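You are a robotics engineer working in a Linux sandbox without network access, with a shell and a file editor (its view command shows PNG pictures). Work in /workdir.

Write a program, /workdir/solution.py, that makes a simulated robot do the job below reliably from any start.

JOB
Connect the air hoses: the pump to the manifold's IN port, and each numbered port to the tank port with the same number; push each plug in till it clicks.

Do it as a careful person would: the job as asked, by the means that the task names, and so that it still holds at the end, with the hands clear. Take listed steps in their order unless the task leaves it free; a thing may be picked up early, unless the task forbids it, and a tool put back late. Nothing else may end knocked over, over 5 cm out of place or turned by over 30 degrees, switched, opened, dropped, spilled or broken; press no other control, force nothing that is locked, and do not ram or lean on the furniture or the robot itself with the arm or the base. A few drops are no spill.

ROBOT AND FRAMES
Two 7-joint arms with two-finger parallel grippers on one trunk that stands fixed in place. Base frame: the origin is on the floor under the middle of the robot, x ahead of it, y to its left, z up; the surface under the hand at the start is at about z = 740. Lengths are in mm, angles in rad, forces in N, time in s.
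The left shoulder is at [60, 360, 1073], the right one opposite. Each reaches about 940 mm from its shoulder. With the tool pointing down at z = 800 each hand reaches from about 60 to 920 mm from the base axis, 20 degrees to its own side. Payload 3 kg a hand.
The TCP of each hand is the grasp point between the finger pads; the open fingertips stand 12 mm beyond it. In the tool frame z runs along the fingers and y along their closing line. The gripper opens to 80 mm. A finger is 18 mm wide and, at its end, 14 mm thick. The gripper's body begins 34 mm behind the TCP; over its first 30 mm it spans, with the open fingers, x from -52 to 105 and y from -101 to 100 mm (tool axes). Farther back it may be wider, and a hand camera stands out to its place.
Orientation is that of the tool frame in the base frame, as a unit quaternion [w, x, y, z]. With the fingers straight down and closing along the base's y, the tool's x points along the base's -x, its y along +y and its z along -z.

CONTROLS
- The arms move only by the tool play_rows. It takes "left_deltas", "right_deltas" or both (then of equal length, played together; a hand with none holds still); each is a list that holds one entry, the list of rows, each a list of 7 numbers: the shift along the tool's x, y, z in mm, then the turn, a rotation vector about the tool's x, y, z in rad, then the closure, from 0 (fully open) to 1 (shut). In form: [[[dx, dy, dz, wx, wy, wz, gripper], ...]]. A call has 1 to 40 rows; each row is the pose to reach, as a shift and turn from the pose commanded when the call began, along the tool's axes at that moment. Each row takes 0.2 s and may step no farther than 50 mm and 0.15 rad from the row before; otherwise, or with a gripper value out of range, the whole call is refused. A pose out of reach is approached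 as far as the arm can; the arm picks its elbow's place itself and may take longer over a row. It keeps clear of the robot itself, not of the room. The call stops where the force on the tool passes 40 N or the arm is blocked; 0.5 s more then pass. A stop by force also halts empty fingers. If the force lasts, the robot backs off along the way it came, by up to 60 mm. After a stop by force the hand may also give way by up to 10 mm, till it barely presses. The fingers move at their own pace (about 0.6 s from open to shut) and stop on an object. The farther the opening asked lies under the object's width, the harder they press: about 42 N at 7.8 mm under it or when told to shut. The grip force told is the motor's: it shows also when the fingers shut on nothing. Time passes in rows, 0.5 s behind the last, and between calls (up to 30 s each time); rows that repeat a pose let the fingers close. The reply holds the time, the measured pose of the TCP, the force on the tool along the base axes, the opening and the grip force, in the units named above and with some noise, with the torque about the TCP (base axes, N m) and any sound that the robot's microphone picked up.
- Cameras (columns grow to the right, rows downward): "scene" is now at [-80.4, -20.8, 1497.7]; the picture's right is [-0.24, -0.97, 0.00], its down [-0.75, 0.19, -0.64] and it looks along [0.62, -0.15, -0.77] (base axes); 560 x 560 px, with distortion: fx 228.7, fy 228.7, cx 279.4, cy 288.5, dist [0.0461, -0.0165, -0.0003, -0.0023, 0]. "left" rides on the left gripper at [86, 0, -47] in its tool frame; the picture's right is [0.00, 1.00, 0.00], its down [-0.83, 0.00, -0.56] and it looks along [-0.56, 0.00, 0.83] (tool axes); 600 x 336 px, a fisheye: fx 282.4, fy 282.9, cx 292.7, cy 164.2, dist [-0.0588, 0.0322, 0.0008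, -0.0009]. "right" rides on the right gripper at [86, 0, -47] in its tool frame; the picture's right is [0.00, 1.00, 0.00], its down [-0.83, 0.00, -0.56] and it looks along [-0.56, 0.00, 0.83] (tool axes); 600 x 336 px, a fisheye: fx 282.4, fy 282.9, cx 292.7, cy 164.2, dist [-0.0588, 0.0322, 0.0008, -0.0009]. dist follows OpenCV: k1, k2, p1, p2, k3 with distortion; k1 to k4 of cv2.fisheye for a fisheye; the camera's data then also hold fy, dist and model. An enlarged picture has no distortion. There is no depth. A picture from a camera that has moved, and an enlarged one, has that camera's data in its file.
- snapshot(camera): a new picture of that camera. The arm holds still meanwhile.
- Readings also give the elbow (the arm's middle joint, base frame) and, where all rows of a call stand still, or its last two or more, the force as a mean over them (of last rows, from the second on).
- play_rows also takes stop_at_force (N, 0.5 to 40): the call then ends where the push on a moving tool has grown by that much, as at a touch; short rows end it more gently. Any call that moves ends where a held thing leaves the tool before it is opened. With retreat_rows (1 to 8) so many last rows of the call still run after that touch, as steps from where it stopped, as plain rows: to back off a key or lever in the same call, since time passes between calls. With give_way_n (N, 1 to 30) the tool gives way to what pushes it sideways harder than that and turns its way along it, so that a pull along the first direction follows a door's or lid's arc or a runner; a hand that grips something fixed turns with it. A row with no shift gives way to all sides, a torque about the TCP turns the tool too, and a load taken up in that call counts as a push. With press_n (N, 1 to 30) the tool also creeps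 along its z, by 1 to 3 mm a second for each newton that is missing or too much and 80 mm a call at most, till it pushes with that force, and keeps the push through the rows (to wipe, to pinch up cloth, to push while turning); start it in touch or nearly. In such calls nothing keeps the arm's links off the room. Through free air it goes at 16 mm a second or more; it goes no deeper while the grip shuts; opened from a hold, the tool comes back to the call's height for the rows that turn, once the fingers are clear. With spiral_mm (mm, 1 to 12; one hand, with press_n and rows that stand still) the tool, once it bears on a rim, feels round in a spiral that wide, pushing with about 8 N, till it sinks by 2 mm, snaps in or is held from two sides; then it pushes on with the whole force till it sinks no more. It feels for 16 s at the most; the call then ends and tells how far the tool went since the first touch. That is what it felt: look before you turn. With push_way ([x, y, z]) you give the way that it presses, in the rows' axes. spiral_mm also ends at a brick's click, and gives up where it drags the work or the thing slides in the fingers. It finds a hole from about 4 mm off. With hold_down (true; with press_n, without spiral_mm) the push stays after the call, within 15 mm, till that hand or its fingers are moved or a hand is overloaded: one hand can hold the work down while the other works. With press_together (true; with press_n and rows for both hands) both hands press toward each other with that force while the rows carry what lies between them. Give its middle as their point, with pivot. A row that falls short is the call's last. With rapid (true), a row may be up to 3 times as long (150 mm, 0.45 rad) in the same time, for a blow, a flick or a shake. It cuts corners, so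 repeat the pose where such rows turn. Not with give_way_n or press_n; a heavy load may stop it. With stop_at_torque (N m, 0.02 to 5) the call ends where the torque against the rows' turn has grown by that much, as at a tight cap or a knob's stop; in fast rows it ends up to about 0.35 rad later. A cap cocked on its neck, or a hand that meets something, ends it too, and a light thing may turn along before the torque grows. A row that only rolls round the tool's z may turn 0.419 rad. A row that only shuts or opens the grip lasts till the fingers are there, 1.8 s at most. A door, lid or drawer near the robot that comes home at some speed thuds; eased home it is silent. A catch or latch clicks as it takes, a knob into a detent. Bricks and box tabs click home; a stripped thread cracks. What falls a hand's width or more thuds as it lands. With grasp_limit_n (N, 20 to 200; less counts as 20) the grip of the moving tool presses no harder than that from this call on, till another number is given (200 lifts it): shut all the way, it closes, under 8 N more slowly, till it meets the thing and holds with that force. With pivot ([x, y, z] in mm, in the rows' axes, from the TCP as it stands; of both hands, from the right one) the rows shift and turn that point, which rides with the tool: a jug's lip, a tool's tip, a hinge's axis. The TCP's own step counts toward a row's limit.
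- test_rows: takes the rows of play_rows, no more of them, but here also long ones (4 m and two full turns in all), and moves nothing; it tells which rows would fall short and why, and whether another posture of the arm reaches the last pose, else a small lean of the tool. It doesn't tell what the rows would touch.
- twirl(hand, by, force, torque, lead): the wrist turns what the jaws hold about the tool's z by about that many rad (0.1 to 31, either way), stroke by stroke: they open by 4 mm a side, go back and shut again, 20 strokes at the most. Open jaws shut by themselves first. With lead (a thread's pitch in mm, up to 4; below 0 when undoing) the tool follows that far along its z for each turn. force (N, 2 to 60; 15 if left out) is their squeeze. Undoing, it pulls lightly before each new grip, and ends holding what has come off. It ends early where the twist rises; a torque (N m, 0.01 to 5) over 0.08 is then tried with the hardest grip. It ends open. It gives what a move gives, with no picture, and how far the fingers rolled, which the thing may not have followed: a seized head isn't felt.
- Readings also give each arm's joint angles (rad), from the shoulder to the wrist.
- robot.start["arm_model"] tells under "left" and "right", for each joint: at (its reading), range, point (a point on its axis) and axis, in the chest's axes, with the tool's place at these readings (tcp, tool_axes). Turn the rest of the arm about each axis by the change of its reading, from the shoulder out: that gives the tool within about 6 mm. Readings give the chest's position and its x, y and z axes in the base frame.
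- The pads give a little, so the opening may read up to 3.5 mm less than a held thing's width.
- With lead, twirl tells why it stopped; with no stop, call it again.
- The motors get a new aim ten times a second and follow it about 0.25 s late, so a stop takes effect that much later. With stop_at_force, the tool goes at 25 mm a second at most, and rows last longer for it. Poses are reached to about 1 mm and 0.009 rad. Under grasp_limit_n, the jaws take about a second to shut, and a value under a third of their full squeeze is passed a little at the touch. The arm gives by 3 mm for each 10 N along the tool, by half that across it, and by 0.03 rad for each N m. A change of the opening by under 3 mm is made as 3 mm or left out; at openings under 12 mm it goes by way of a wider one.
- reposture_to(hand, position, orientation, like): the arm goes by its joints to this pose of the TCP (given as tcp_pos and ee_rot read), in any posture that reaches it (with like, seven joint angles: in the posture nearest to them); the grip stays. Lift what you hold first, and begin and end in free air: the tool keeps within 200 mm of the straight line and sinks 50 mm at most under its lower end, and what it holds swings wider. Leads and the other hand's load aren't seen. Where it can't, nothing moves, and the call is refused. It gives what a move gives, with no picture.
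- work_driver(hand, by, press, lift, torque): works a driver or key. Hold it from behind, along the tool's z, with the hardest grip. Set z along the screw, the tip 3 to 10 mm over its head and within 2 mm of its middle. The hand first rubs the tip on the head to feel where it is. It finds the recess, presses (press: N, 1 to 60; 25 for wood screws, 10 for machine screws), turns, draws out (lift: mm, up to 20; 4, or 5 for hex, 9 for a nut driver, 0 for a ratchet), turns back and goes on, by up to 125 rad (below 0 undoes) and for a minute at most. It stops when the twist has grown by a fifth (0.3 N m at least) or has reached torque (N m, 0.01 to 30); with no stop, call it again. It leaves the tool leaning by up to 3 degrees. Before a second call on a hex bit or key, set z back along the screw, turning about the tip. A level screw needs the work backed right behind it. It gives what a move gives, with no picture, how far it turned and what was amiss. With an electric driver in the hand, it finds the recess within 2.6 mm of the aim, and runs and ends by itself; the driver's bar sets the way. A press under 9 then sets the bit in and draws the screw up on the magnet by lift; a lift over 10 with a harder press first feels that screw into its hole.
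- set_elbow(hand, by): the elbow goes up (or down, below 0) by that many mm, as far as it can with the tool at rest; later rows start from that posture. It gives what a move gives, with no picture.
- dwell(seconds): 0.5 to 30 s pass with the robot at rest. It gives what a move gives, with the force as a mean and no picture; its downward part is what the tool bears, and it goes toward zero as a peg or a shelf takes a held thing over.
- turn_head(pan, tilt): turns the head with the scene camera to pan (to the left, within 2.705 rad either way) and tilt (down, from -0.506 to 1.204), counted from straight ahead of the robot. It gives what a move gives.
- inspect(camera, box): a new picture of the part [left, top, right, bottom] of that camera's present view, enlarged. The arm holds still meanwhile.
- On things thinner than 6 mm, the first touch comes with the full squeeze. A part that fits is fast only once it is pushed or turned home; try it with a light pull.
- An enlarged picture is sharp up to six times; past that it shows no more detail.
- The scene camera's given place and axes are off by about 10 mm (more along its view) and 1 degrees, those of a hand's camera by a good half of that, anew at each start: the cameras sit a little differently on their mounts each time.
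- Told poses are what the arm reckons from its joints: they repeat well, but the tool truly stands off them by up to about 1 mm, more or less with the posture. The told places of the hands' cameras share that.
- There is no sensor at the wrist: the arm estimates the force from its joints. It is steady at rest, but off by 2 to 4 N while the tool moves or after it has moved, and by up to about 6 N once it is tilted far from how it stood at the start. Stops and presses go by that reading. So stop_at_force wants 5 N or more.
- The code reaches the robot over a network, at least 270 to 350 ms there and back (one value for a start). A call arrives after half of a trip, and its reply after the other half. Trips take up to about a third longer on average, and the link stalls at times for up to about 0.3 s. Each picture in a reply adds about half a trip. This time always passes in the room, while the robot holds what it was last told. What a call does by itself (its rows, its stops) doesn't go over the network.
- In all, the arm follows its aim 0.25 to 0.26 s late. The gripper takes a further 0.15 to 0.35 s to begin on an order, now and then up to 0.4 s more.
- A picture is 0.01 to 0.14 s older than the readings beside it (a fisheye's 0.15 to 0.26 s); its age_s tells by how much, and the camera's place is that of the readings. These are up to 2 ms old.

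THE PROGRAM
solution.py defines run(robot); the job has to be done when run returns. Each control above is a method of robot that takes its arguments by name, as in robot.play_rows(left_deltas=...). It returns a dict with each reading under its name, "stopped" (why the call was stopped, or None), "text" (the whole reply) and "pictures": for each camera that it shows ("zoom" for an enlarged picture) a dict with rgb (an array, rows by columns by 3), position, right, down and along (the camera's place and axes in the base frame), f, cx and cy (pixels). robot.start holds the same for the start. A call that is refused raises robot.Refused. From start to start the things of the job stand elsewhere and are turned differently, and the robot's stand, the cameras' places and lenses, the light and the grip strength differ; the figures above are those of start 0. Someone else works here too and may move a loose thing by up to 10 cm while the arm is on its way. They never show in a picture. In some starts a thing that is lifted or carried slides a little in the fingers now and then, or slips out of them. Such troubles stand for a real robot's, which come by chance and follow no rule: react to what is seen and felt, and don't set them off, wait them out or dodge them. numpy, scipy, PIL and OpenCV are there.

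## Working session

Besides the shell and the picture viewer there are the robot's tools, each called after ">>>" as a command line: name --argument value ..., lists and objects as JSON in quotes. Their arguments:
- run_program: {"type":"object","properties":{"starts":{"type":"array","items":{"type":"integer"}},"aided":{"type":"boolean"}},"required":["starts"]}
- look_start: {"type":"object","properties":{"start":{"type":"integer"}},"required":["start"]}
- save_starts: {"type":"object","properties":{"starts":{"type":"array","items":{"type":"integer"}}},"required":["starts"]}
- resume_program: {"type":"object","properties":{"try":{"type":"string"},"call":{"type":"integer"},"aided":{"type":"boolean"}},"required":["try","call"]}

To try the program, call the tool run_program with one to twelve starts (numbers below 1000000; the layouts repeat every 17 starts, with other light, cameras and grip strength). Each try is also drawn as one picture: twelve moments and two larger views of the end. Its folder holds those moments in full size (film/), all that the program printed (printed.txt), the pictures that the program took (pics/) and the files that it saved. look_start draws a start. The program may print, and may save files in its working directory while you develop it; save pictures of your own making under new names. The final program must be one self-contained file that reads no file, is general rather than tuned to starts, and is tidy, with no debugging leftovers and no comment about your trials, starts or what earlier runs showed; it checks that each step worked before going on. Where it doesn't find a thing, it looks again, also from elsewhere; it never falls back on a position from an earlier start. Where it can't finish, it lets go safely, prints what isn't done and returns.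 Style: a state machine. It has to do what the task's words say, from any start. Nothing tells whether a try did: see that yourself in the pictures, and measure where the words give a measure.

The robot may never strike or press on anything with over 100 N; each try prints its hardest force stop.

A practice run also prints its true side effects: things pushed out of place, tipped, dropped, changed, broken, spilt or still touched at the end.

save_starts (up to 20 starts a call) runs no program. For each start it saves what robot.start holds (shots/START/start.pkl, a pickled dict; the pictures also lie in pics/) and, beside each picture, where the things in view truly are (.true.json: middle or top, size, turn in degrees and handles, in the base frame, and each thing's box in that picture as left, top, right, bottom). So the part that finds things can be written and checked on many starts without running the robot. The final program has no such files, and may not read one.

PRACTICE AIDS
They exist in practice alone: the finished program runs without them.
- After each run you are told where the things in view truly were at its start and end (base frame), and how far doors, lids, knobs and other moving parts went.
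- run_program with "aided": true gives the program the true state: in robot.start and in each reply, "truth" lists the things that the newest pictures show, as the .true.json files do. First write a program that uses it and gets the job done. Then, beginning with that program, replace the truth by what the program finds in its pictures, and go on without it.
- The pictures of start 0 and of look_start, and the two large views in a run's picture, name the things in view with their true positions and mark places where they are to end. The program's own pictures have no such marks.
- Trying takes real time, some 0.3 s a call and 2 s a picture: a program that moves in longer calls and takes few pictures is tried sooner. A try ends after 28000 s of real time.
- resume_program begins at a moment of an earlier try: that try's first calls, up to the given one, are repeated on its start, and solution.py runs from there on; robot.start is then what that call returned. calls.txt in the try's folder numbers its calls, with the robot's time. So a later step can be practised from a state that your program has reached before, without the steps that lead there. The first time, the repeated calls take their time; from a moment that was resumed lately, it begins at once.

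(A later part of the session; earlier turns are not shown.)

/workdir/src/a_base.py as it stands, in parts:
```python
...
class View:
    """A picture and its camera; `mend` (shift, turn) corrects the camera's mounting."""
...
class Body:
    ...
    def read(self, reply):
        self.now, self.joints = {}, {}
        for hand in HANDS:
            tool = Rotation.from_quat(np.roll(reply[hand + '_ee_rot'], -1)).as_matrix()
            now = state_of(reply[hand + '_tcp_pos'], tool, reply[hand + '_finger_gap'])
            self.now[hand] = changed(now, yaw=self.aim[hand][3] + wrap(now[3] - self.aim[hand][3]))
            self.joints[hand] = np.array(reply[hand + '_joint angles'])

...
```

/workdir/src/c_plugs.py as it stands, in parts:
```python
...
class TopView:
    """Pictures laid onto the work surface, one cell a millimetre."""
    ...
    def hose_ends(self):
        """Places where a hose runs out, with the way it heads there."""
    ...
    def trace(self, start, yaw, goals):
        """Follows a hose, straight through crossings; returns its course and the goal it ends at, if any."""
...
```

View /workdir/tmp/m.png

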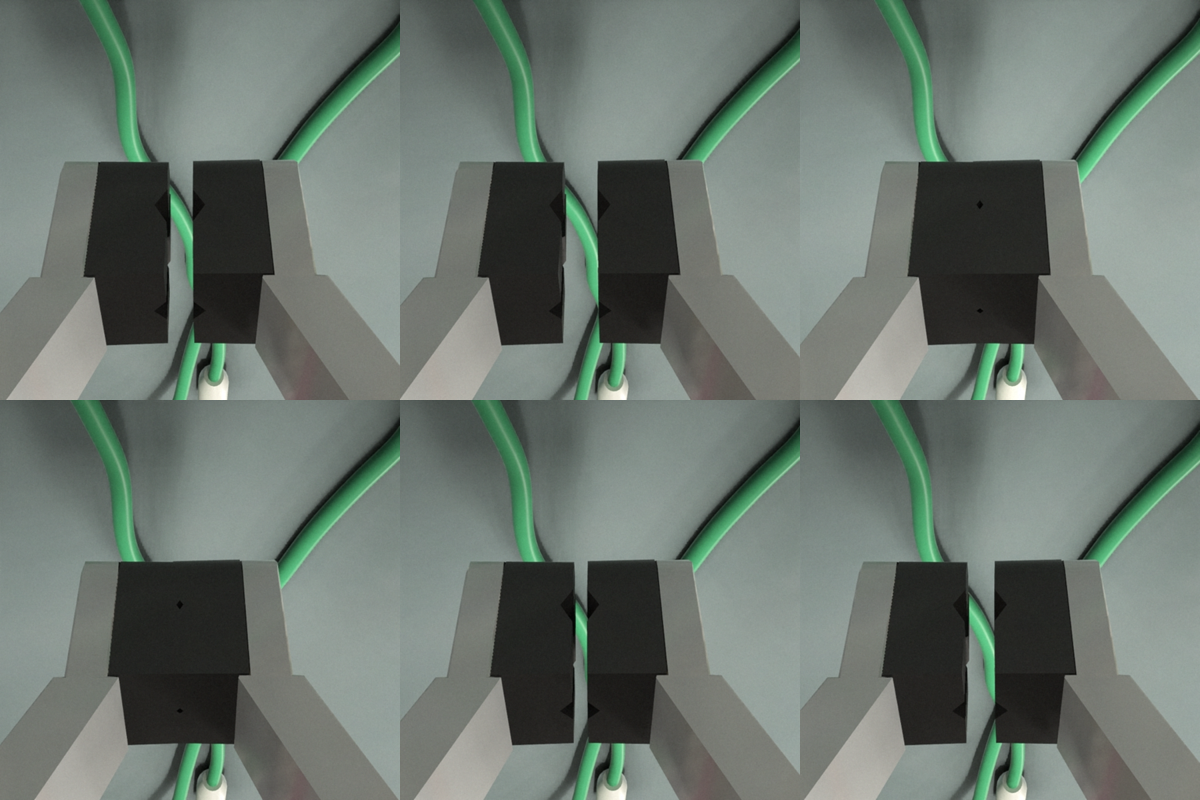

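```bash
cd /workdir && sed -n 165,210p runs/047_start39/log.txt | cut -c1-220; ls runs/047_start39/pics | sed -n '/^33/,/^36/p' | head -30; python3 -c "
from PIL import Image
a=Image.open('runs/049_start39/pics/402_right.png'); a.resize((1200,672),Image.LANCZOS).save('tmp/m.png')
"
```

```text
      18.39 0.54 0.75 [17.  -1.6 -0.2] [-4.  -2.5 -4.6] [[790.0, -453.0, -91.0]] [91] [-0.3 -0.1] 
      19.19 0.54 0.98 [17.7 -1.7 -0.5] [-5.8 -3.1 -4. ] [[790.0, -453.0, -91.0]] [91] [-0.3 -0.1] heard: snap
>> release 332 804.2
>> survey 333 806.5
   repost 335 right
hoses 7 [[(275, -269, -90), (276, 270, 88)], [(330, -269, -91), (332, 270, 90)], [(384, -269, -91), (387, 269, 90)]] mate (137, 188, 89)
>> pick 338 811.5
>> free_plug 343 820.9
   carry 6.0 {'right': (134, 36, 84)} {'right': (117, -19, 109)}
>> survey 350 833.7
hoses 7 [[(275, -269, -90), (276, 270, 88)], [(330, -269, -91), (332, 270, 90)], [(384, -269, -91), (387, 269, 90)]] mate (137, 185, 90)
>> pick 354 838.4
>> free_plug 359 847.7
   carry 6.0 {'right': (134, 97, 94)} {'right': (139, 55, 109)}
   STOP 366 stopped in row 12 (right hand): the force on the tool passed its limit at 46 N (the readings are from after the stop); the commanded pose is now the m
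!! Trouble('stopped in row 12 (right hand): the force on the tool passed its limit at 46 N (the readings are from after the stop); the commanded pose is now the measured one') [ 584.8 -169.8  762.3    1.9    0.     0.   
>> recover 366 858.5
>> survey 367 862.7
hoses 7 [[(275, -269, -90), (276, 270, 88)], [(330, -269, -91), (332, 270, 90)], [(384, -269, -91), (387, 269, 90)]] mate (137, 184, 89)
>> pick 371 867.4
>> free_plug 371 867.4
   carry 6.0 {'right': (133, 64, 89)} {'right': (128, 25, 109)}
>> survey 378 884.2
hoses 7 [[(275, -269, -90), (276, 270, 88)], [(330, -269, -91), (332, 270, 90)], [(384, -269, -90), (387, 270, 90)]] mate (136, 182, 89)
>> pick 382 888.9
>> free_plug 387 898.1
   carry 6.0 {'right': (136, 110, 93)} {'right': (145, 70, 109)}
   STOP 394 stopped in row 12 (right hand): the force on the tool passed its limit at 47 N (the readings are from after the stop); the commanded pose is now the m
!! Trouble('stopped in row 12 (right hand): the force on the tool passed its limit at 47 N (the readings are from after the stop); the commanded pose is now the measured one') [ 579.1 -155.   762.4    1.9   -0.    -0.   
>> recover 394 908.9
>> survey 395 913.6
   repost 397 right
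hoses 7 [[(275, -269, -90), (276, 270, 88)], [(330, -269, -91), (332, 270, 90)], [(384, -269, -91), (387, 270, 90)]] mate (137, 180, 86)
>> pick 400 920.0
>> free_plug 405 929.1
   carry 6.0 {'right': (137, 76, 95)} {'right': (133, 40, 109)}
>> survey 412 940.6
hoses 7 [[(275, -269, -90), (276, 270, 88)], [(330, -269, -91), (332, 270, 90)], [(384, -269, -91), (387, 269, 90)]] mate (136, 180, 88)
>> pick 416 945.2
>> free_plug 416 945.2
   carry 6.0 {'right': (135, 28, 83)} {'right': (117, -4, 109)}
>> survey 423 962.0
hoses 7 [[(275, -269, -90), (276, 270, 88)], [(330, -269, -91), (332, 270, 90)], [(384, -269, -91), (387, 269, 90)]] mate (171, 138, 108)
>> pick 427 966.7
>> sight_port 439 989.6
   hold [ 1.5 -0.5 -2.3] nose [ 31.8  -1.  -10.8] 11.5 true-model [1.  1.1 2.1] 94 [ 0.4  0.6 -0.2  2.2 -0.  -0.3  0.3]
337_zoom.json
337_zoom.png
338_zoom.json
338_zoom.png
339_zoom.json
339_zoom.png
344_zoom.json
344_zoom.png
356_zoom.json
356_zoom.png
357_zoom.json
357_zoom.png
359_zoom.json
359_zoom.png
385_zoom.json
385_zoom.png
386_zoom.json
386_zoom.png
387_zoom.json
387_zoom.png
392_zoom.json
392_zoom.png
402_zoom.json
402_zoom.png
403_zoom.json
403_zoom.png
404_zoom.json
404_zoom.png
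409_zoom.json
409_zoom.png
```

View /workdir/tmp/m.png

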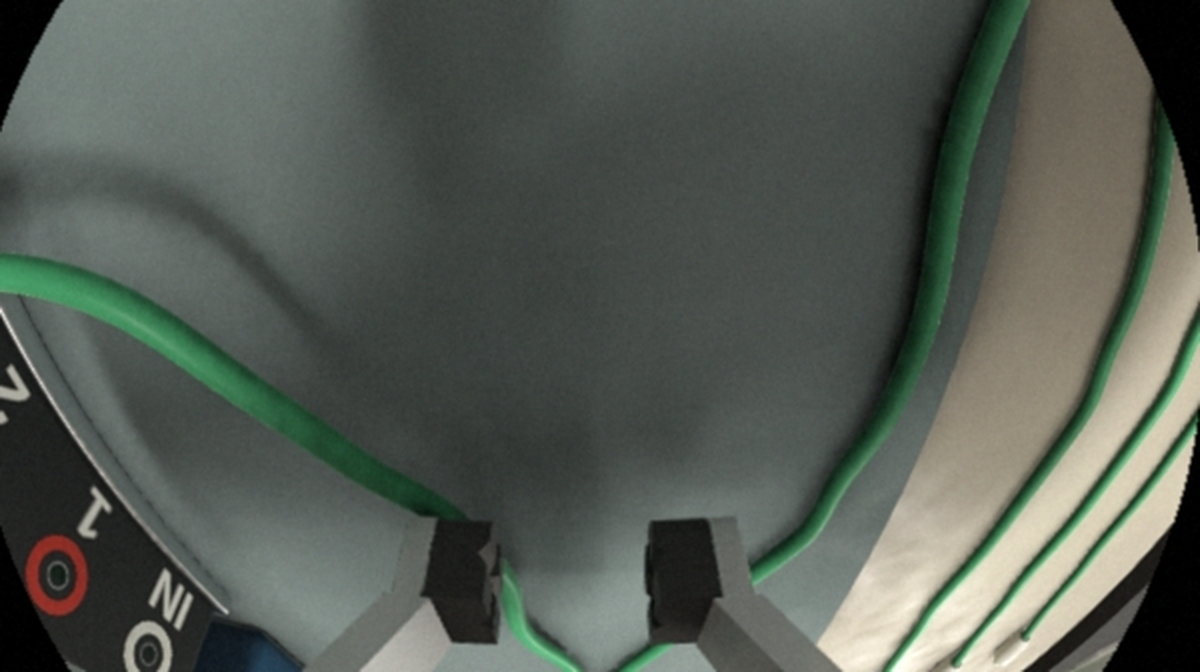

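```bash
cd /workdir && cat src/c_plugs.py; cat src/z_debug.py
```

```text
# ---------------------------------------------------------------- plugs and hoses

# Along the plug from its middle toward the nose, and its radii.
TAIL, WAIST, SHOULDER, NOSE = -20., -14., 11., 20.
MOUTH_RADIUS, TAIL_RADIUS, BARREL, NOSE_RADIUS = 2.5, 4.2, 6.5, 2.75
HOSE_RADIUS, HOSE_LENGTH = 3., 500.
MAT_THICKNESS = 5.


def paleness(view):
    return np.log(cv2.GaussianBlur(view.rgb[..., ::2].min(2).astype(np.float32), (0, 0), 0.6) + 20)


def greenness(view):
    """0 to 1: how much each pixel has the hoses' colour, whatever the light's cast."""
    level = np.log(cv2.GaussianBlur(view.rgb.astype(np.float32), (0, 0), 0.6) + 10)
    over_red, over_blue = level[..., 1] - level[..., 0], level[..., 1] - level[..., 2]
    over_red, over_blue = over_red - np.median(over_red), over_blue - np.median(over_blue)
    return np.clip((np.minimum(over_red, 2 * over_blue) - 0.15) / 0.25, 0, 1)


def plug_outline(view, centre, yaw):
    """Points on a lying plug's outline as the view sees it, from its middle, and the outward normals."""
    way = heading(yaw)
    side = np.cross(way, centre - view.place)
    side /= norm(side)
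    near = np.cross(way, side)
    along = np.r_[-18, -16, np.arange(-12, 10, 3), 14, 16, 18]
    radius = np.where(along > SHOULDER, NOSE_RADIUS, np.interp(along, [TAIL, WAIST], [TAIL_RADIUS, BARREL]))
    points = [along[:, None] * way + sign * radius[:, None] * side for sign in (1, -1)]
    normals = [np.tile(sign * side, (len(along), 1)) for sign in (1, -1)]
    for end, rim, spots in ((TAIL, TAIL_RADIUS, np.linspace(-2, 2, 6)),
                            (SHOULDER, BARREL, (-5.2, -4.6, -4, 4, 4.6, 5.2))):
        spots = np.array(spots, float)[:, None]
        facing = (view.place - centre) @ way * end > 0
        bulge = np.sqrt(rim**2 - spots**2) * (-1 if facing and end > 0 else 1)
        points.append(end * way + spots * side + bulge * near)
        normals.append(np.tile(np.sign(end) * way, (len(spots), 1)))
    return np.concatenate(points), np.concatenate(normals)


def fit_plug(view, pale, centre, yaw):
    """Lays a plug's outline on the picture's edges; returns its middle, its yaw and how well it fits."""
    pixel = norm(centre - view.place) / view.focal[0]
    span = np.arange(-3, 4)
    for step in (1.5, 0.5, 0.17):
        shifts = np.array([[x, y, 0.] for x in span for y in span]) * step
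        tries = []
        for turn in yaw + span * step / 14:
            points, normals = plug_outline(view, centre, turn)
            points, reach = centre + shifts[:, None] + points, normals * max(step, pixel, 0.3)
            contrast = view.sample(points - reach, pale) - view.sample(points + reach, pale)
            score = np.tanh(contrast / 0.25).mean(1)
            tries.append((score.max(), turn, centre + shifts[np.argmax(score)]))
        score, yaw, centre = max(tries, key=lambda t: t[0])
    return centre, wrap(yaw), score


class Plug:
    """A plug that lies loose: its middle and the way its nose points."""

    def __init__(self, centre, yaw, fit=1.):
        self.centre, self.yaw, self.fit = centre, yaw, fit
        self.tail = centre + TAIL * heading(yaw)
        self.handle = centre - 1.5 * heading(yaw) + 8.5 * UP
        self.course = self.far_end = None


class TopView:
    """Pictures laid onto the work surface, one cell a millimetre."""

    def __init__(self, views, low, high, ground):
        self.views, self.low, self.ground = views, np.array(low[:2], float), ground
        self.pales = [paleness(view) for view in views]
        x, y = np.meshgrid(np.arange(low[0], high[0]), np.arange(low[1], high[1]), indexing='ij')
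        grid = np.stack([x, y, x], -1).astype(float)
        grid[..., 2] = ground(grid) + HOSE_RADIUS
        self.green = np.max([view.sample(grid, greenness(view)) * view.shows(grid) for view in views], 0)

    def at(self, points, layer=None):
        """The greenness (or another layer) under these points; 0 outside."""
        layer = self.green if layer is None else layer
        cells = np.round(np.asarray(points)[..., :2] - self.low).astype(int)
        inside = np.all((cells >= 0) & (cells < layer.shape), -1)
        return layer[cells[..., 0] * inside, cells[..., 1] * inside] * inside

    def best_view(self, point):
        return np.argmin([norm(view.project(point) / view.rgb.shape[1::-1] - 0.5) for view in self.views])

    def shadows(self, point):
        """Where each view shows a point that is off the ground."""
        return np.array([view.hit(view.project(point), UP * (TABLE + 8)) for view in self.views])

    def elbow_room(self, plug, plugs):
        """A layer with the distance from all but this plug and its hose."""
        def cells(points):
            return np.int32(np.asarray(points)[:, :2] - self.low)[:, ::-1].copy()

        bare = np.uint8(self.green < 0.5)
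        cv2.polylines(bare, [cells(plug.course)], False, 1, 12)
        for other in plugs:
            if other is not plug:
                cv2.polylines(bare, [cells([other.tail, other.centre + NOSE * heading(other.yaw)])], False, 0, 13)
        return cv2.distanceTransform(bare, cv2.DIST_L2, 3)

    def hose_ends(self):
        """Places where a hose runs out, with the way it heads there."""
        spots = np.argwhere(self.green[::2, ::2] > 0.5) * 2 + self.low
        soft = cv2.GaussianBlur(self.green, (0, 0), 1.2)
        yaws = np.linspace(-np.pi, np.pi, 36, endpoint=False)
        scores = []
        for yaw in yaws:
            way = heading(yaw)[:2]
            behind = np.min([self.at(spots - way * s, soft) for s in (0, 6, 12, 18)], 0)
            ahead = np.max([self.at(spots + 9 * heading(yaw + t)[:2], soft) for t in np.linspace(-1, 1, 7)], 0)
            scores.append(behind - ahead)
        best, ends = np.max(scores, 0), []
        for i in np.argsort(-best)[:np.sum(best > 0.4)]:
            if all(norm(spots[i] - spot) > 9 for spot, _ in ends):
                ends.append((spots[i], yaws[np.argmax([score[i] for score in scores])]))
        return ends

    def plugs(self, allowed=lambda spot: True):
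        found = []
        for spot, yaw in [end for end in self.hose_ends() if allowed(end[0])][:40]:
            fits = []
            for turn in yaw + np.array([0, -0.45, 0.45]):
                centre = np.r_[spot, 0] + (1 - TAIL) * heading(turn)
                centre[2] = self.ground(centre) + BARREL
                k = self.best_view(centre)
                if self.views[k].shows(centre, 5):
                    fits.append(Plug(*fit_plug(self.views[k], self.pales[k], centre, turn)))
            found += sorted(fits, key=lambda plug: -plug.fit)[:1]
        plugs = []
        for plug in sorted(found, key=lambda plug: -plug.fit):
            if plug.fit > 0.55 and all(norm(plug.centre - other.centre) > 11 for other in plugs):
                plugs.append(plug)
        return plugs

    def trace(self, start, yaw, goals):
        """Follows a hose, straight through crossings; returns its course and the goal it ends at, if any."""
        ridge = cv2.GaussianBlur(self.green, (0, 0), 1.5)
        along = np.arange(2., 37, 2)
        kinks, bends = np.reshape(np.meshgrid(np.linspace(-0.3, 0.3, 9), np.linspace(-0.045, 0.045, 19)), (2, -1, 1))
        weight = np.exp(-along / 25) / np.exp(-along / 25).sum()
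        course = [np.array(start[:2], float)]
        while len(course) * 4 < HOSE_LENGTH + 120:
            way = yaw + kinks + bends * along
            fan = course[-1] + 2 * np.cumsum(np.stack([np.cos(way), np.sin(way)], -1), 1)
            score = self.at(fan, ridge) @ weight - 0.8 * kinks[:, 0]**2 - 60 * bends[:, 0]**2
            best = np.argmax(score)
            for k, goal in enumerate(goals):
                if len(course) > 30 and norm(goal[:2] - fan[best, :4]).min() < 6:
                    return np.array(course + [goal[:2]]), k
            if score[best] < 0.15:
                break
            course.append(fan[best, 1])
            yaw = way[best, 1]
        return np.array(course), None


def find_barrel(view, guess, way, reach=4.):
    """The middle of the held plug's barrel where it ends at the waist, seen from behind."""
    side = np.cross(UP, way) / norm(np.cross(UP, way))
    up = np.cross(way, side)
    cell = 0.1
    span = np.arange(-120, 121) * cell
    grid = guess + span[None, :, None] * side + span[:, None, None] * up
    level = np.log(cv2.GaussianBlur(view.sample(grid), (0, 0), 1.2) + 15)
    slopes = [cv2.Sobel(level, cv2.CV_32F, *order) / 8 for order in ((1, 0), (0, 1))]
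    green = cv2.dilate(view.sample(grid, greenness(view)), np.ones((7, 7), np.uint8))
    radii = BARREL * np.arange(0.9, 1.12, 0.005)
    inner = int(reach / cell)
    score = np.zeros((len(radii), 2 * inner + 1, 2 * inner + 1))
    angles = np.linspace(0, 2 * np.pi, 64, endpoint=False)
    for angle in angles:
        c, s = np.cos(angle), np.sin(angle)
        edge = np.tanh(norm(slopes[0] * c + slopes[1] * s) / 0.15) * (1 - green)
        for k, radius in enumerate(radii):
            middle = 120 + c * radius / cell, 120 + s * radius / cell
            score[k] += cv2.getRectSubPix(edge.astype(np.float32), score.shape[1:], middle)
    k, i, j = np.unravel_index(np.argmax(score), score.shape)
    seen = guess + cell * ((j - inner) * side + (i - inner) * up)
    return view.place + (seen - view.place) * BARREL / radii[k]


def find_pitch(view, tail, way):
    """The held plug's tail and how far its nose is raised, from its outline's height over the hose on a dark ground."""
    heights = np.arange(-1, 15, 0.05)
    grid = tail + heights[:, None, None] * UP + np.linspace(-1, 1, 9)[:, None] * np.cross(UP, way)
    level = np.log(cv2.GaussianBlur(view.sample(grid), (0, 0), 2).mean(1) + 15)
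    axis = heights[np.argmin(np.gradient(level[:, 1] - level[:, 0]) * (abs(heights - MOUTH_RADIUS) < 2))] - MOUTH_RADIUS
    outline = heights[np.argmin(np.gradient(level[:, 0]) * (abs(heights - axis - 8.5) < 3.5))]
    pitches, rims = np.arange(-0.1, 0.35, 0.002), np.array([[WAIST], [SHOULDER]]) - TAIL
    distance, eye = (tail - view.place) @ way, (view.place - tail) @ UP
    expected = eye + ((axis + rims * np.sin(pitches) + BARREL - eye) * distance / (distance + rims)).max(0)
    return tail + axis * UP, pitches[np.argmin(((expected - outline) / 0.15)**2 + (pitches / 0.035)**2)]


# ======================================================== debugging only
import pickle
np.set_printoptions(precision=1, suppress=True, linewidth=250)
MOST_TROUBLES = 5
class Dbg(Job):
    def __init__(self, robot):
        self.f = open('log.txt', 'w'); self.truth = None; self.calls = 0; self.t = 0; self.F = np.zeros(3)
        for name in ('inspect','play_rows','reposture_to','test_rows','snapshot','turn_head'):
            setattr(robot, name, self.count(getattr(robot, name)))
        super().__init__(robot)
        for name in ('survey','spread','pick','sight_port','push','release','free_plug','recover','find_devices','line_up','take_at_port'):
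            if hasattr(self, name): setattr(self, name, self.wrap(name, getattr(self, name)))
    def count(self, fn):
        def g(**k):
            self.calls += 1
            if self.calls > 1200: raise KeyboardInterrupt('too many calls')
            r = fn(**k); self.t = r.get('t', self.t); self.F = np.array(r.get('right_wrist_force', self.F)); self.truth = r.get('truth', self.truth)
            if r.get('stopped') and 'stop_at_force' not in k: self.say('   STOP', self.calls, r['stopped'][:150])
            if 'like' in k and not self.carrying: self.say('   repost', self.calls, k['hand'])
            h = [l for l in r['text'].splitlines() if l.startswith('heard') and 'snap' not in l]
            if h: self.say('   HEARD', self.calls, h)
            return r
        return g
    def say(self, *a):
        print(*[np.round(x, 2) if isinstance(x, (float, np.floating)) else x for x in a], file=self.f, flush=True)
    def calibrate_hand_camera(self, m):
        super().calibrate_hand_camera(m); self.say('cal', self.body.mend['right'][:3], np.degrees(self.body.mend['right'][3:]))
    def wrap(self, name, fn):
        def g():
            self.say('>>', name, self.calls, self.t, *([self.port.device.name, self.port.offset] if name == 'push' else []))
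            if name == 'push': self.dev0 = self.dev()
            try: r = fn()
            except Exception as e:
                self.say('!!', repr(e), self.body.now['right'], self.F, self.body.joints['right']); raise
            if name == 'survey':
                f = lambda p: p and (int(self.room.front(p.centre)), int(self.room.side(p.centre)), int(np.degrees(p.yaw)))
                self.say('hoses', len(self.loose), [[f(p) for p in h] for h in self.hoses], 'mate', f(self.mate))
            return r
        g.__name__ = name
        return g
    def true_plug(self):
        now = self.body.now['right']
        return [t for t in self.truth or [] if t['name'] == 'hose plug' and norm(np.array(t['centre']) - now[:3]) < 30]
    def measure_hold(self):
        old = self.nose; super().measure_hold(); now = self.body.now['right']; t = self.true_plug()
        self.say('   hold', axes(now) @ (self.nose - old), 'nose', axes(now) @ self.nose, now[6], *(['true-model', np.array(t[0]['centre']) - (now[:3] + axes(now) @ self.nose - 20 * heading(now[3])), t[0]['tilt']] if t else []), self.body.joints['right'])
    def level_plug(self):
        try: super().level_plug()
        finally:
            now = self.body.now['right']; t = self.true_plug(); p = GRIP_TILT - self.tilt
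            self.say('   pitch', np.degrees(p), *(['true', t[0]['tilt'] - 90, np.array(t[0]['centre']) - (now[:3] + axes(now) @ self.nose - 20 * (heading(now[3]) + p * UP))] if t else []))
    def carry(self, grips, goals, width=13):
        if len(grips) == 1: self.say('   carry', width, {h: (int(self.room.front(g)), int(self.room.side(g)), int(np.degrees(g[3]))) for h, g in grips.items()}, {h: (int(self.room.front(g)), int(self.room.side(g)), int(np.degrees(g[3]))) for h, g in goals.items()})
        super().carry(grips, goals, width)
    def dev(self):
        return [t['centre'][:2] + [t['yaw']] for t in self.truth or [] if 'hose' not in t['name'] and 'mat' not in t['name'] and norm(np.array(t['centre'][:2]) - self.port.device.centre[:2]) < 75]
    def twist_to(self, depth, tilt):
        super().twist_to(depth, tilt)
        b = self.body; now = b.now['right']
        self.say('     ', depth, tilt, self.lag[2], now[:3] + axes(now) @ self.pivot + 28 * heading(now[3]) - self.port.point, self.F, self.dev(), [t['tilt'] for t in self.true_plug()], b.joints['right'][4:6], b.heard)
def run(robot):
    Dbg(robot).run()
```

```bash
cd /workdir && python3 -c "
from PIL import Image
fs=['runs/047_start39/pics/%d_zoom.png'%i for i in (337,338,339,344)]
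W=Image.new('RGB',(1400,1400))
for i,f in enumerate(fs):
    W.paste(Image.open(f).resize((700,700),Image.LANCZOS),((i%2)*700,(i//2)*700))
W.save('tmp/m.png')
"; cat runs/047_start39/pics/338_zoom.json; cat src/d_room.py
```

```text
{"position": [-76.5, 10.5, 1500.5], "right": [0.1188, -0.9929, 0.0], "down": [-0.7463, -0.0893, -0.6596], "along": [0.6549, 0.0783, -0.7516], "f": 1128.3, "cx": -80.0, "cy": 165.5, "age_s": 0.029}

# ---------------------------------------------------------------- devices

PORT_PITCH, TANK_PITCH = 44., 84.
# Width, depth and height of the pump, a tank and the manifold, by their number of ports.
SIZES = {1: (75, 90, 68), 2: (170, 90, 155), 5: (250, 74, 62)}


class Ring:
    """The ring round an empty port, as the scene camera sees it."""

    def __init__(self, view, centre, yaw):
        self.view, self.yaw = view, yaw
        self.sight = (centre - view.place) @ view.axes
        self.spot = view.hit(view.project(centre), UP * PORT_HEIGHT)
        self.tint = tint(view, centre, yaw)
        side, up = np.meshgrid(np.arange(-11, 11.1, 0.5), np.arange(-36, -13, 0.5))
        self.label = view.sample(centre + side[..., None] * across(yaw) + up[..., None] * UP).min(2)

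    def likeness(self, other):
        """How well the numbers under two rings agree, and their colours."""
        digits = cv2.matchTemplate(self.label, other.label[4:-4, 4:-4], cv2.TM_CCOEFF_NORMED).max()
        return digits - 0.3 * norm(self.tint - other.tint)


def find_rings(views, low, high, yaw):
    x, y = np.meshgrid(np.arange(low[0], high[0], 1.5), np.arange(low[1], high[1], 1.5))
    grid = np.stack([x, y, np.full_like(x, PORT_HEIGHT)], -1)
    found = []
    for view in views:
        for i, j in peaks(ring_score(view, grid, yaw), 0.2, 15)[:12]:
            centre, turn, share = fit_ring(view, grid[i, j], yaw, free_yaw=True)
            if share > 0.7 and view.shows(centre, 14):
                found.append((norm(view.project(centre) - view.rgb.shape[0] / 2), Ring(view, centre, turn)))
    rings = []
    for _, ring in sorted(found, key=lambda item: item[0]):
        if all(norm(ring.spot - other.spot) > 15 for other in rings):
            rings.append(ring)
    return sorted(rings, key=lambda ring: ring.spot[1])


class Port:
    def __init__(self, device, offset, ring):
        self.device, self.offset, self.ring = device, offset, ring
        self.clicked = False

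    @property
    def point(self):
        return self.device.centre + self.offset * across(self.device.yaw)

    def along(self, depth):
        """The point on the port's axis that lies `depth` inside the device's face."""
        return self.point + depth * heading(self.device.yaw)


class Device:
    """A box with a row of ports on its face; heading(yaw) leads into the ports."""

    def __init__(self, name, rings, pitch=0.):
        self.name, self.is_tank = name, len(rings) == 2
        self.ports = [Port(self, (i - (len(rings) - 1) / 2) * pitch, ring) for i, ring in enumerate(rings)]
        self.settle([(port, port.ring.spot) for port in self.ports], rings[0].yaw)

    def settle(self, sightings, yaw):
        """Takes its place from pairs of a port and where that was seen."""
        (first, a), (last, b) = sightings[0], sightings[-1]
        if first is not last:
            yaw = np.arctan2(*((b - a) * np.sign(last.offset - first.offset))[1::-1]) - np.pi / 2
        self.yaw = wrap(yaw)
        self.centre = np.mean([spot - port.offset * across(yaw) for port, spot in sightings], 0)

    def find_again(self, rings):
        """Moves to where most of its rings are seen; returns the pairs of port and ring."""
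        def matches(centre, yaw):
            return [(port, ring) for port in self.ports for ring in rings
                    if norm(ring.tint - port.ring.tint) < 0.12
                    and norm(centre + port.offset * across(yaw) - ring.spot) < 10]

        places = [(ring.spot - port.offset * across(ring.yaw), ring.yaw)
                  for port in self.ports for ring in rings if not port.clicked]
        places = [(self.centre, self.yaw)] + [p for p in places if norm(p[0] - self.centre) < 125]
        seen = matches(*max(places, key=lambda p: len(matches(*p)) - norm(p[0] - self.centre) / 200))
        if seen and max(norm(port.point - ring.spot) for port, ring in seen) > 3:
            self.settle([(port, ring.spot) for port, ring in seen], seen[0][1].yaw)
        return seen


def even_row(rings):
    """The five rings that follow each other at the manifold's pitch."""
    def unevenness(row):
        return abs(norm(np.diff([ring.spot for ring in row], axis=0)) - PORT_PITCH).max()

    row = min((rings[i:i + 5] for i in range(len(rings) - 4)), key=unevenness, default=None)
    if row is None or unevenness(row) > 6:
        raise Trouble('the manifold is not in sight')
    return row


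def recognise(rings):
    """The devices, manifold first, and the pairs of ports that are to be joined."""
    def colourfulness(ring):
        return np.ptp(ring.tint)

    if len(rings) != 10:
        raise Trouble(f'{len(rings)} ports are in sight, not ten')
    row = even_row(rings)
    others = [ring for ring in rings if ring not in row]
    outlet = min(others, key=colourfulness)
    others.remove(outlet)
    if max(abs(norm(others[i].spot - others[i + 1].spot) - TANK_PITCH) for i in (0, 2)) > 9:
        raise Trouble('the two tanks are not in sight')
    manifold, pump = Device('manifold', row, PORT_PITCH), Device('pump', [outlet])
    tanks = [Device('right tank', others[:2], TANK_PITCH), Device('left tank', others[2:], TANK_PITCH)]
    inlet = min(manifold.ports, key=lambda port: colourfulness(port.ring))
    numbered, tank_ports = [p for p in manifold.ports if p is not inlet], tanks[0].ports + tanks[1].ports
    pairs = linear_sum_assignment([[-a.ring.likeness(b.ring) for b in tank_ports] for a in numbered])
    links = [(numbered[i], tank_ports[j]) for i, j in zip(*pairs)] + [(inlet, pump.ports[0])]
    links = [sorted(link, key=lambda port: port.point[1]) for link in links]
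    return [manifold, pump, *tanks], sorted(links, key=lambda link: -norm(link[0].point - link[1].point))


# ---------------------------------------------------------------- room for the hands

def block(x, y, z, spacing=12):
    """Points that fill a box."""
    ranges = [np.linspace(low, high, int((high - low) / spacing) + 2) for low, high in (x, y, z)]
    return np.stack(np.meshgrid(*ranges), -1).reshape(-1, 3)


HAND_SHAPE = np.concatenate([
    block((-20, 20), (-101, 101), (-60, -34)), block((-31, 31), (-101, 101), (-110, -60), 20),
    block((-52, -29), (-45, 45), (-83, -46)), block((-50, 50), (-50, 50), (-260, -115), 30),
    [(x, y, z) for x, z in ((71, -63), (92, -50), (105, -70), (86, -83)) for y in (-14, 0, 14)]])
FINGER_SHAPE = np.array([(x, y, z) for x in (-9, 9) for z, thick in ((12, 14), (0, 16), (-17, 21)) for y in (0, thick)])
TRAVEL_HEIGHT = TABLE + 85.


class Room:
    """The row of devices, the mat before them, and what the hands must keep clear of."""

    def __init__(self, devices):
        self.devices = devices
        self.origin, self.yaw = devices[0].centre.copy(), devices[0].yaw
        self.forward, self.leftward = heading(self.yaw), across(self.yaw)
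        reach = [self.side(d.centre) + sign * SIZES[len(d.ports)][0] / 2 for d in devices for sign in (-1, 1)]
        self.span = min(reach), max(reach)
        self.mat_edge = 0.

    def front(self, points):
        """How far points lie in front of the devices' faces."""
        return (self.origin - points[..., :3]) @ self.forward

    def side(self, points):
        return (points[..., :3] - self.origin) @ self.leftward

    def point(self, front, side, height):
        front, side, height = (np.asarray(v, float)[..., None] for v in (front, side, height))
        return self.origin - front * self.forward + side * self.leftward + (height - self.origin[2]) * UP

    def ground(self, points):
        return TABLE + MAT_THICKNESS * (self.front(points) < self.mat_edge)

    def find_mat(self, view):
        """Finds the mat's front edge as the sharpest lasting change of colour."""
        fronts, sides = np.arange(110., 380), np.arange(-120., 120, 3)
        colours = np.log(view.sample(self.point(fronts[:, None], sides, TABLE + MAT_THICKNESS / 2)) + 10)
        profile = median_filter(np.median(colours, 1), (21, 1), mode='nearest')
        steps = [norm(profile[i - 8:i].mean(0) - profile[i:i + 8].mean(0)) for i in range(8, len(fronts) - 8)]
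        self.mat_edge = fronts[8 + np.argmax(steps)]

    def boxes(self, beside):
        """Middle, yaw and half sizes of the devices, the plugs in them, and the clutter beside them."""
        for device in set(self.devices) - {beside}:
            width, depth, height = SIZES[len(device.ports)]
            middle = device.centre + heading(device.yaw) * depth / 2
            yield np.r_[middle[:2], TABLE], device.yaw, (depth / 2, width / 2, height + MAT_THICKNESS)
            for port in device.ports:
                if port.clicked:
                    yield port.along(-18), device.yaw, (18, BARREL, BARREL)
        for side in (self.span[0] - 225, self.span[1] + 225):
            yield self.point(0, side, TABLE), self.yaw, (180, 200, 68)

    def clearance(self, states, beside=None):
        """The least distance of the hand, in any of these states, from all that stands (beside one device)."""
        clouds = []
        for state in np.reshape(states, (-1, 7)):
            finger = FINGER_SHAPE + (0, max(state[6], 12) / 2, 0)
            clouds.append(state[:3] + np.concatenate([HAND_SHAPE, finger, finger * (1, -1, 1)]) @ axes(state).T)
        cloud = np.concatenate(clouds)
        return min((abs((cloud - middle) @ np.array([heading(yaw), across(yaw), UP]).T) - half).max(1).min()
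                   for middle, yaw, half in self.boxes(beside))

    def route(self, start, goal):
        """Five states that lead up, round and down to the goal, or None where no way is clear."""
        wanted = min(15, self.clearance(start), self.clearance(goal)) - 1
        for rise, back in ((0, 0), (0, 140), (40, 140), (110, 140), (200, 220)):
            raised = [changed(s, z=max(s[2], TRAVEL_HEIGHT + rise)) for s in (start, goal)]
            backed = [changed(s, -self.forward * max(0, back - self.front(s))) for s in raised]
            path = [raised[0], backed[0], backed[1], raised[1], goal]
            if self.clearance(fill_in(start[None], np.array(path)[:, None], 15, 0.1)) >= wanted:
                return path
        return None
```

View /workdir/tmp/m.png

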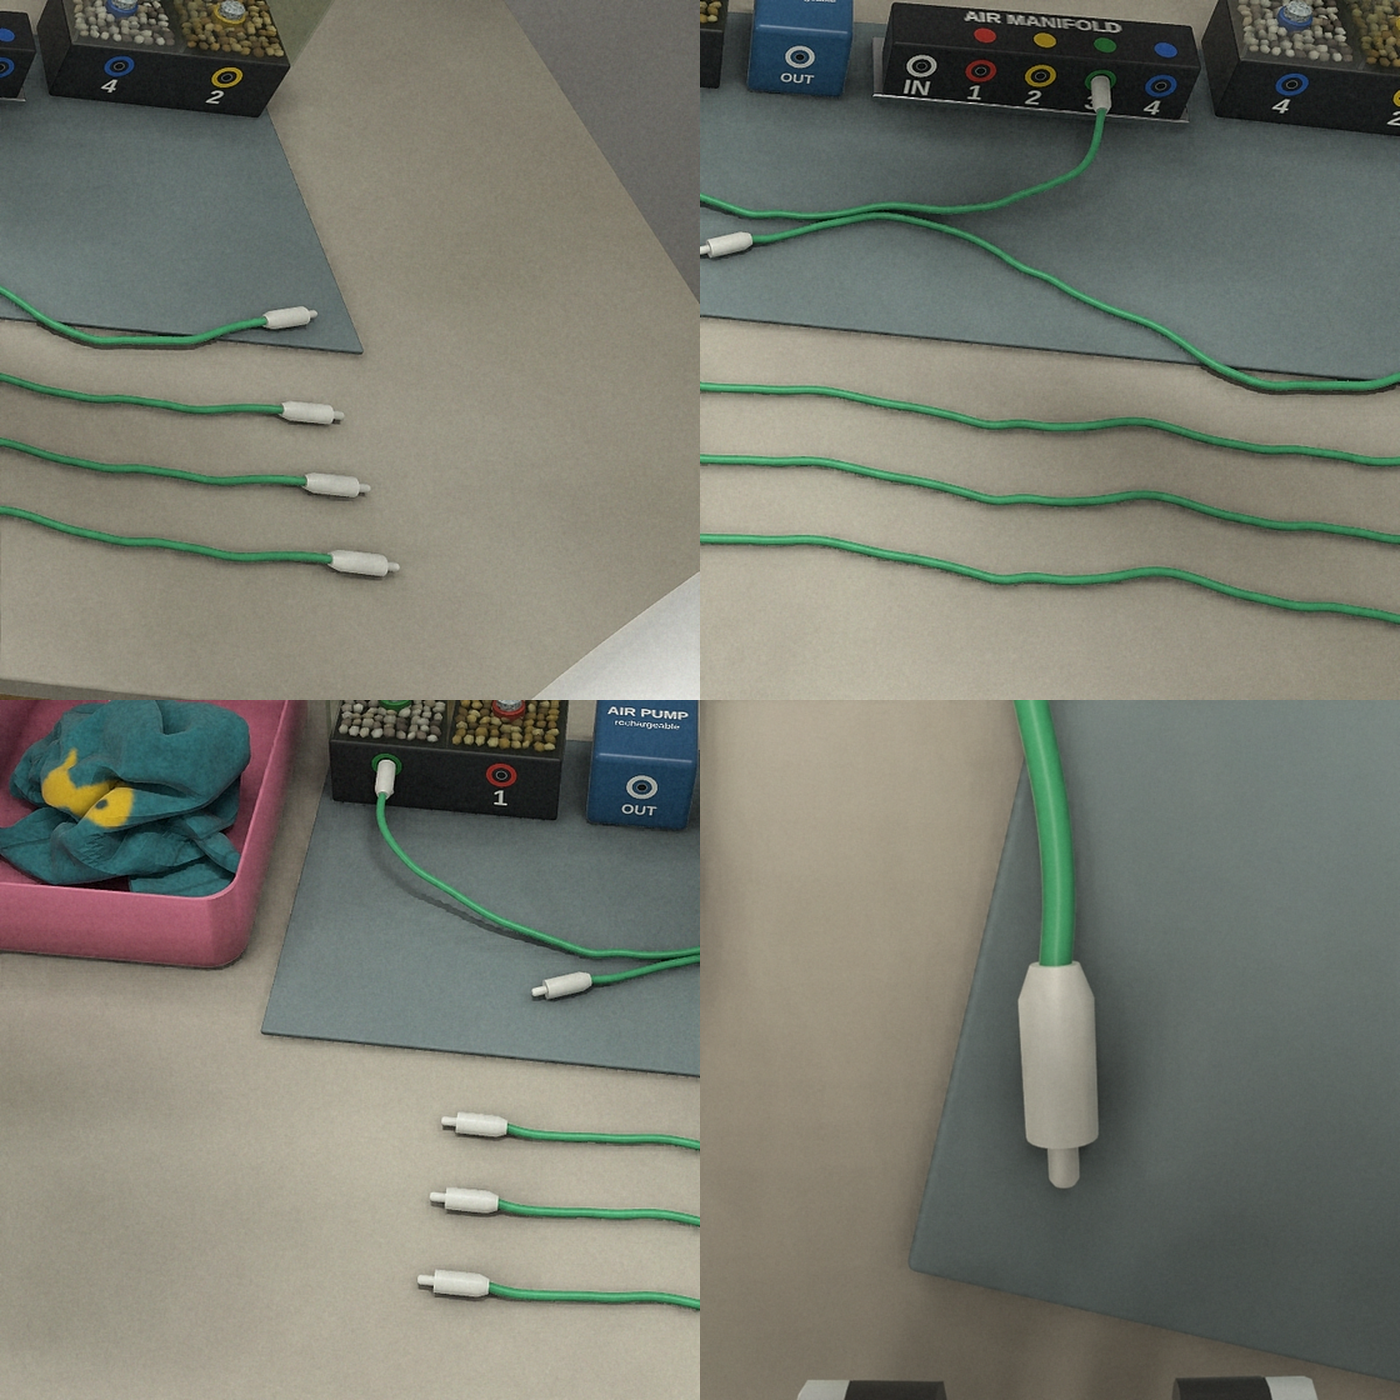

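```bash
cd /workdir && ls runs/047_start39/pics | grep png | sed -n '/^38/,/^50/p' | head -40 | tr '\n' ' '; python3 -c "
from PIL import Image
fs=['runs/047_start39/pics/%d_zoom.png'%i for i in (386,392,403,409)]
W=Image.new('RGB',(1400,1400))
for i,f in enumerate(fs):
    W.paste(Image.open(f).resize((700,700),Image.LANCZOS),((i%2)*700,(i//2)*700))
W.save('tmp/m.png')
"
```

```text
385_zoom.png 386_zoom.png 387_zoom.png 392_zoom.png 402_zoom.png 403_zoom.png 404_zoom.png 409_zoom.png 419_zoom.png 420_zoom.png 421_zoom.png 431_zoom.png 432_zoom.png 433_zoom.png 438_zoom.png 449_zoom.png 450_zoom.png 451_zoom.png 456_zoom.png 466_zoom.png 467_zoom.png 468_zoom.png 477_zoom.png 478_zoom.png 479_zoom.png 484_zoom.png 496_zoom.png 497_zoom.png 499_zoom.png 514_zoom.png 515_zoom.png 516_zoom.png 521_zoom.png 532_zoom.png 533_zoom.png 535_zoom.png 552_zoom.png 553_zoom.png 554_zoom.png 560_zoom.png 
```

View /workdir/tmp/m.png

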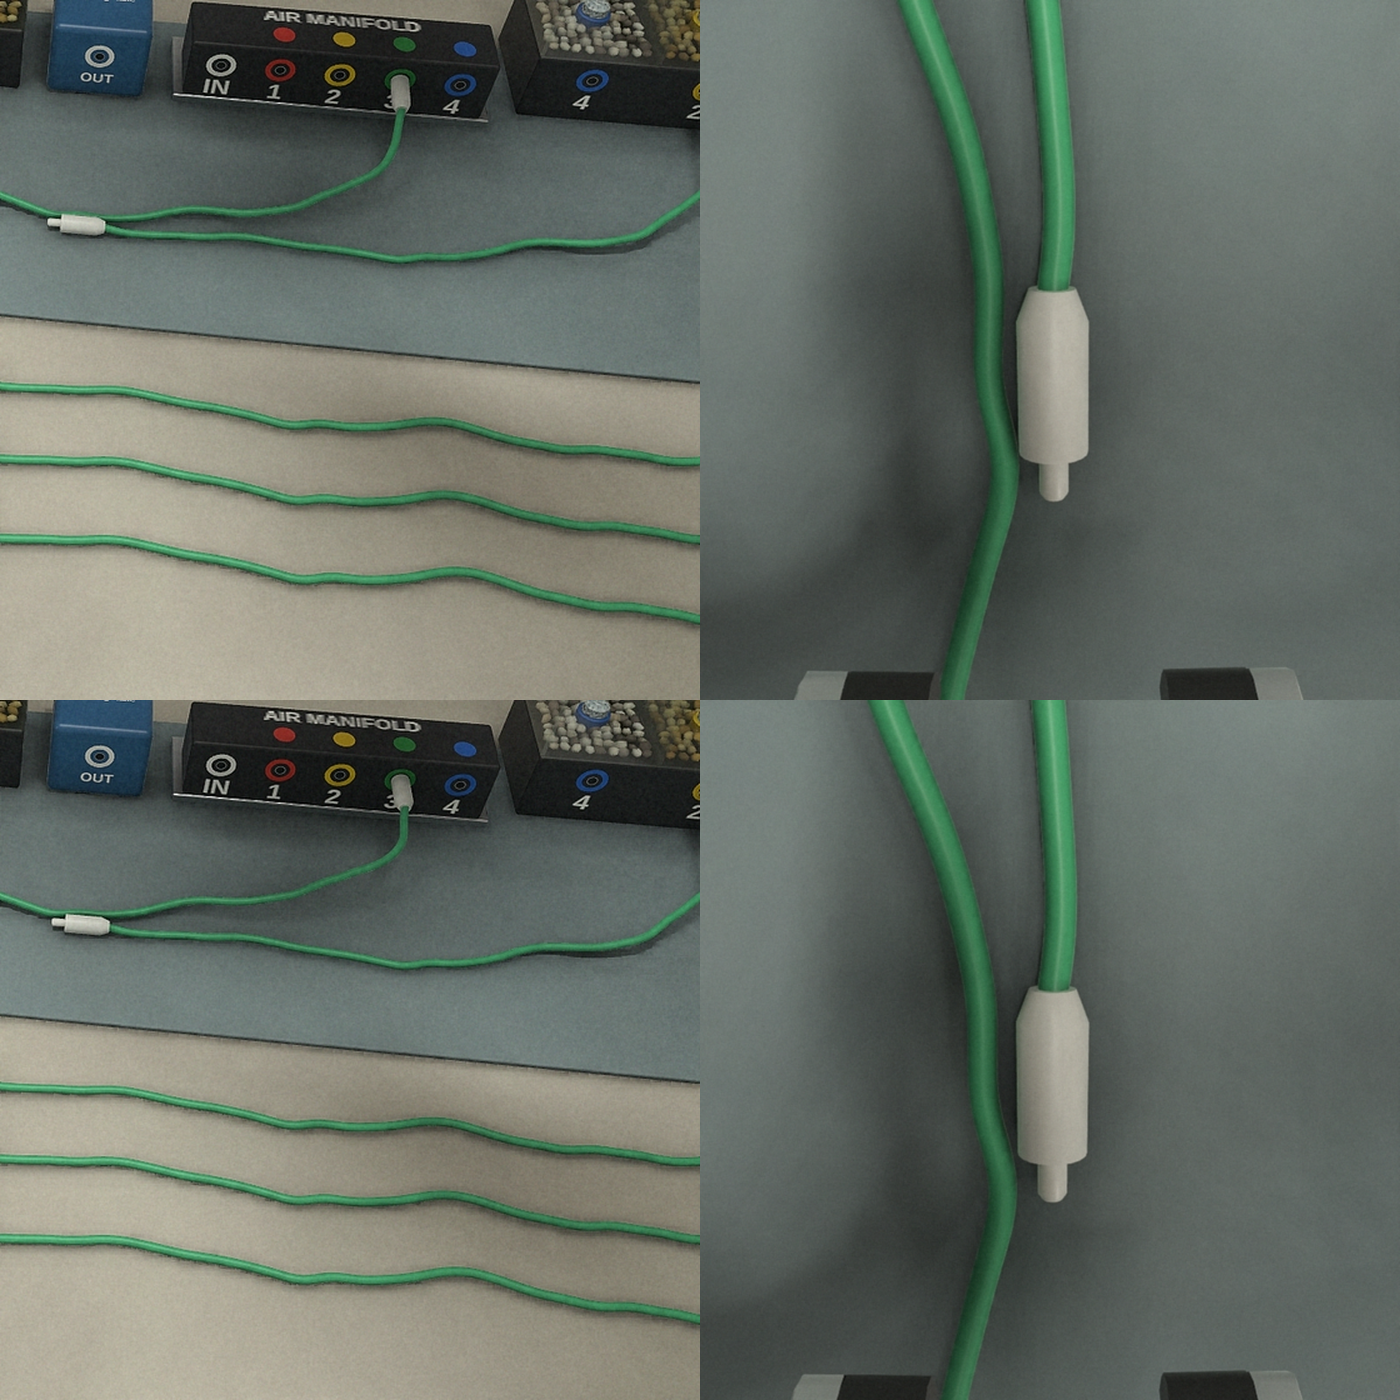

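```bash
cd /workdir && cat mk.sh; cat > tmp/t50.py <<'E'
import sys, json, glob
import numpy as np
from PIL import Image
src=''.join(open(f).read() for f in sorted(glob.glob('src/[a-y]_*.py')))
exec(src)
def load(p):
    d=json.load(open(p+'.json')); d['rgb']=np.array(Image.open(p+'.png').convert('RGB')); return View(d)
ims=[]
for n in (385,402,419,431,449,466):
    views=[load('runs/047_start39/pics/%d_zoom'%(n+i)) for i in range(3)]
    top=TopView(views,(300,-650),(800,280),lambda p: 745+0*p[...,0])
    plugs=top.plugs(lambda s: s[0]<700)[:7]
    plugs=sorted(plugs,key=lambda p:-p.centre[0])
    ends=top.hose_ends()
    anchor=min([e for e in ends if e[0][0]>690],key=lambda e:e[0][1])
    print(n,plugs[0].centre.round(),anchor)
    goals=[plugs[0].tail,np.r_[anchor[0],0]]
    c1,j1=top.trace(plugs[0].tail,plugs[0].yaw+np.pi,goals)
    c2,j2=top.trace(goals[1],np.pi,goals)
    print(j1,4*len(c1),j2,4*len(c2))
    im=np.dstack([top.green*120]*3).astype(np.uint8)
    for c,col in ((c1,(255,0,0)),(c2,(0,255,255))):
        for p in c:
            i,j=np.int32(p-top.low); im[max(i-0,0):i+1,j:j+2]=col
    ims.append(im[::-1,::-1][20:290])
Image.fromarray(np.vstack(ims)).save('tmp/m.png')
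E
python3 tmp/t50.py
```

```text
#!/bin/bash
cd /workdir; if [ "$1" = final ]; then cat src/[a-y]_*.py > solution.py; else cat src/[a-z]_*.py > solution.py; fi; python3 -m pyflakes solution.py 2>/dev/null; python3 -c "import ast;ast.parse(open('solution.py').read())"
385 [575. -36. 752.] (array([ 736., -510.]), np.float64(-0.34906585039886595))
1 528 None 620
402 [576. -38. 752.] (array([ 734., -510.]), np.float64(-0.34906585039886595))
1 524 0 524
419 [576. -40. 752.] (array([ 734., -508.]), np.float64(-0.1745329251994332))
1 524 0 524
431 [576. -41. 752.] (array([ 736., -510.]), np.float64(-0.34906585039886595))
1 528 0 528
449 [576. -43. 752.] (array([ 734., -508.]), np.float64(-0.1745329251994332))
1 524 0 524
466 [576. -44. 752.] (array([ 734., -510.]), np.float64(-0.34906585039886595))
1 524 0 524
```

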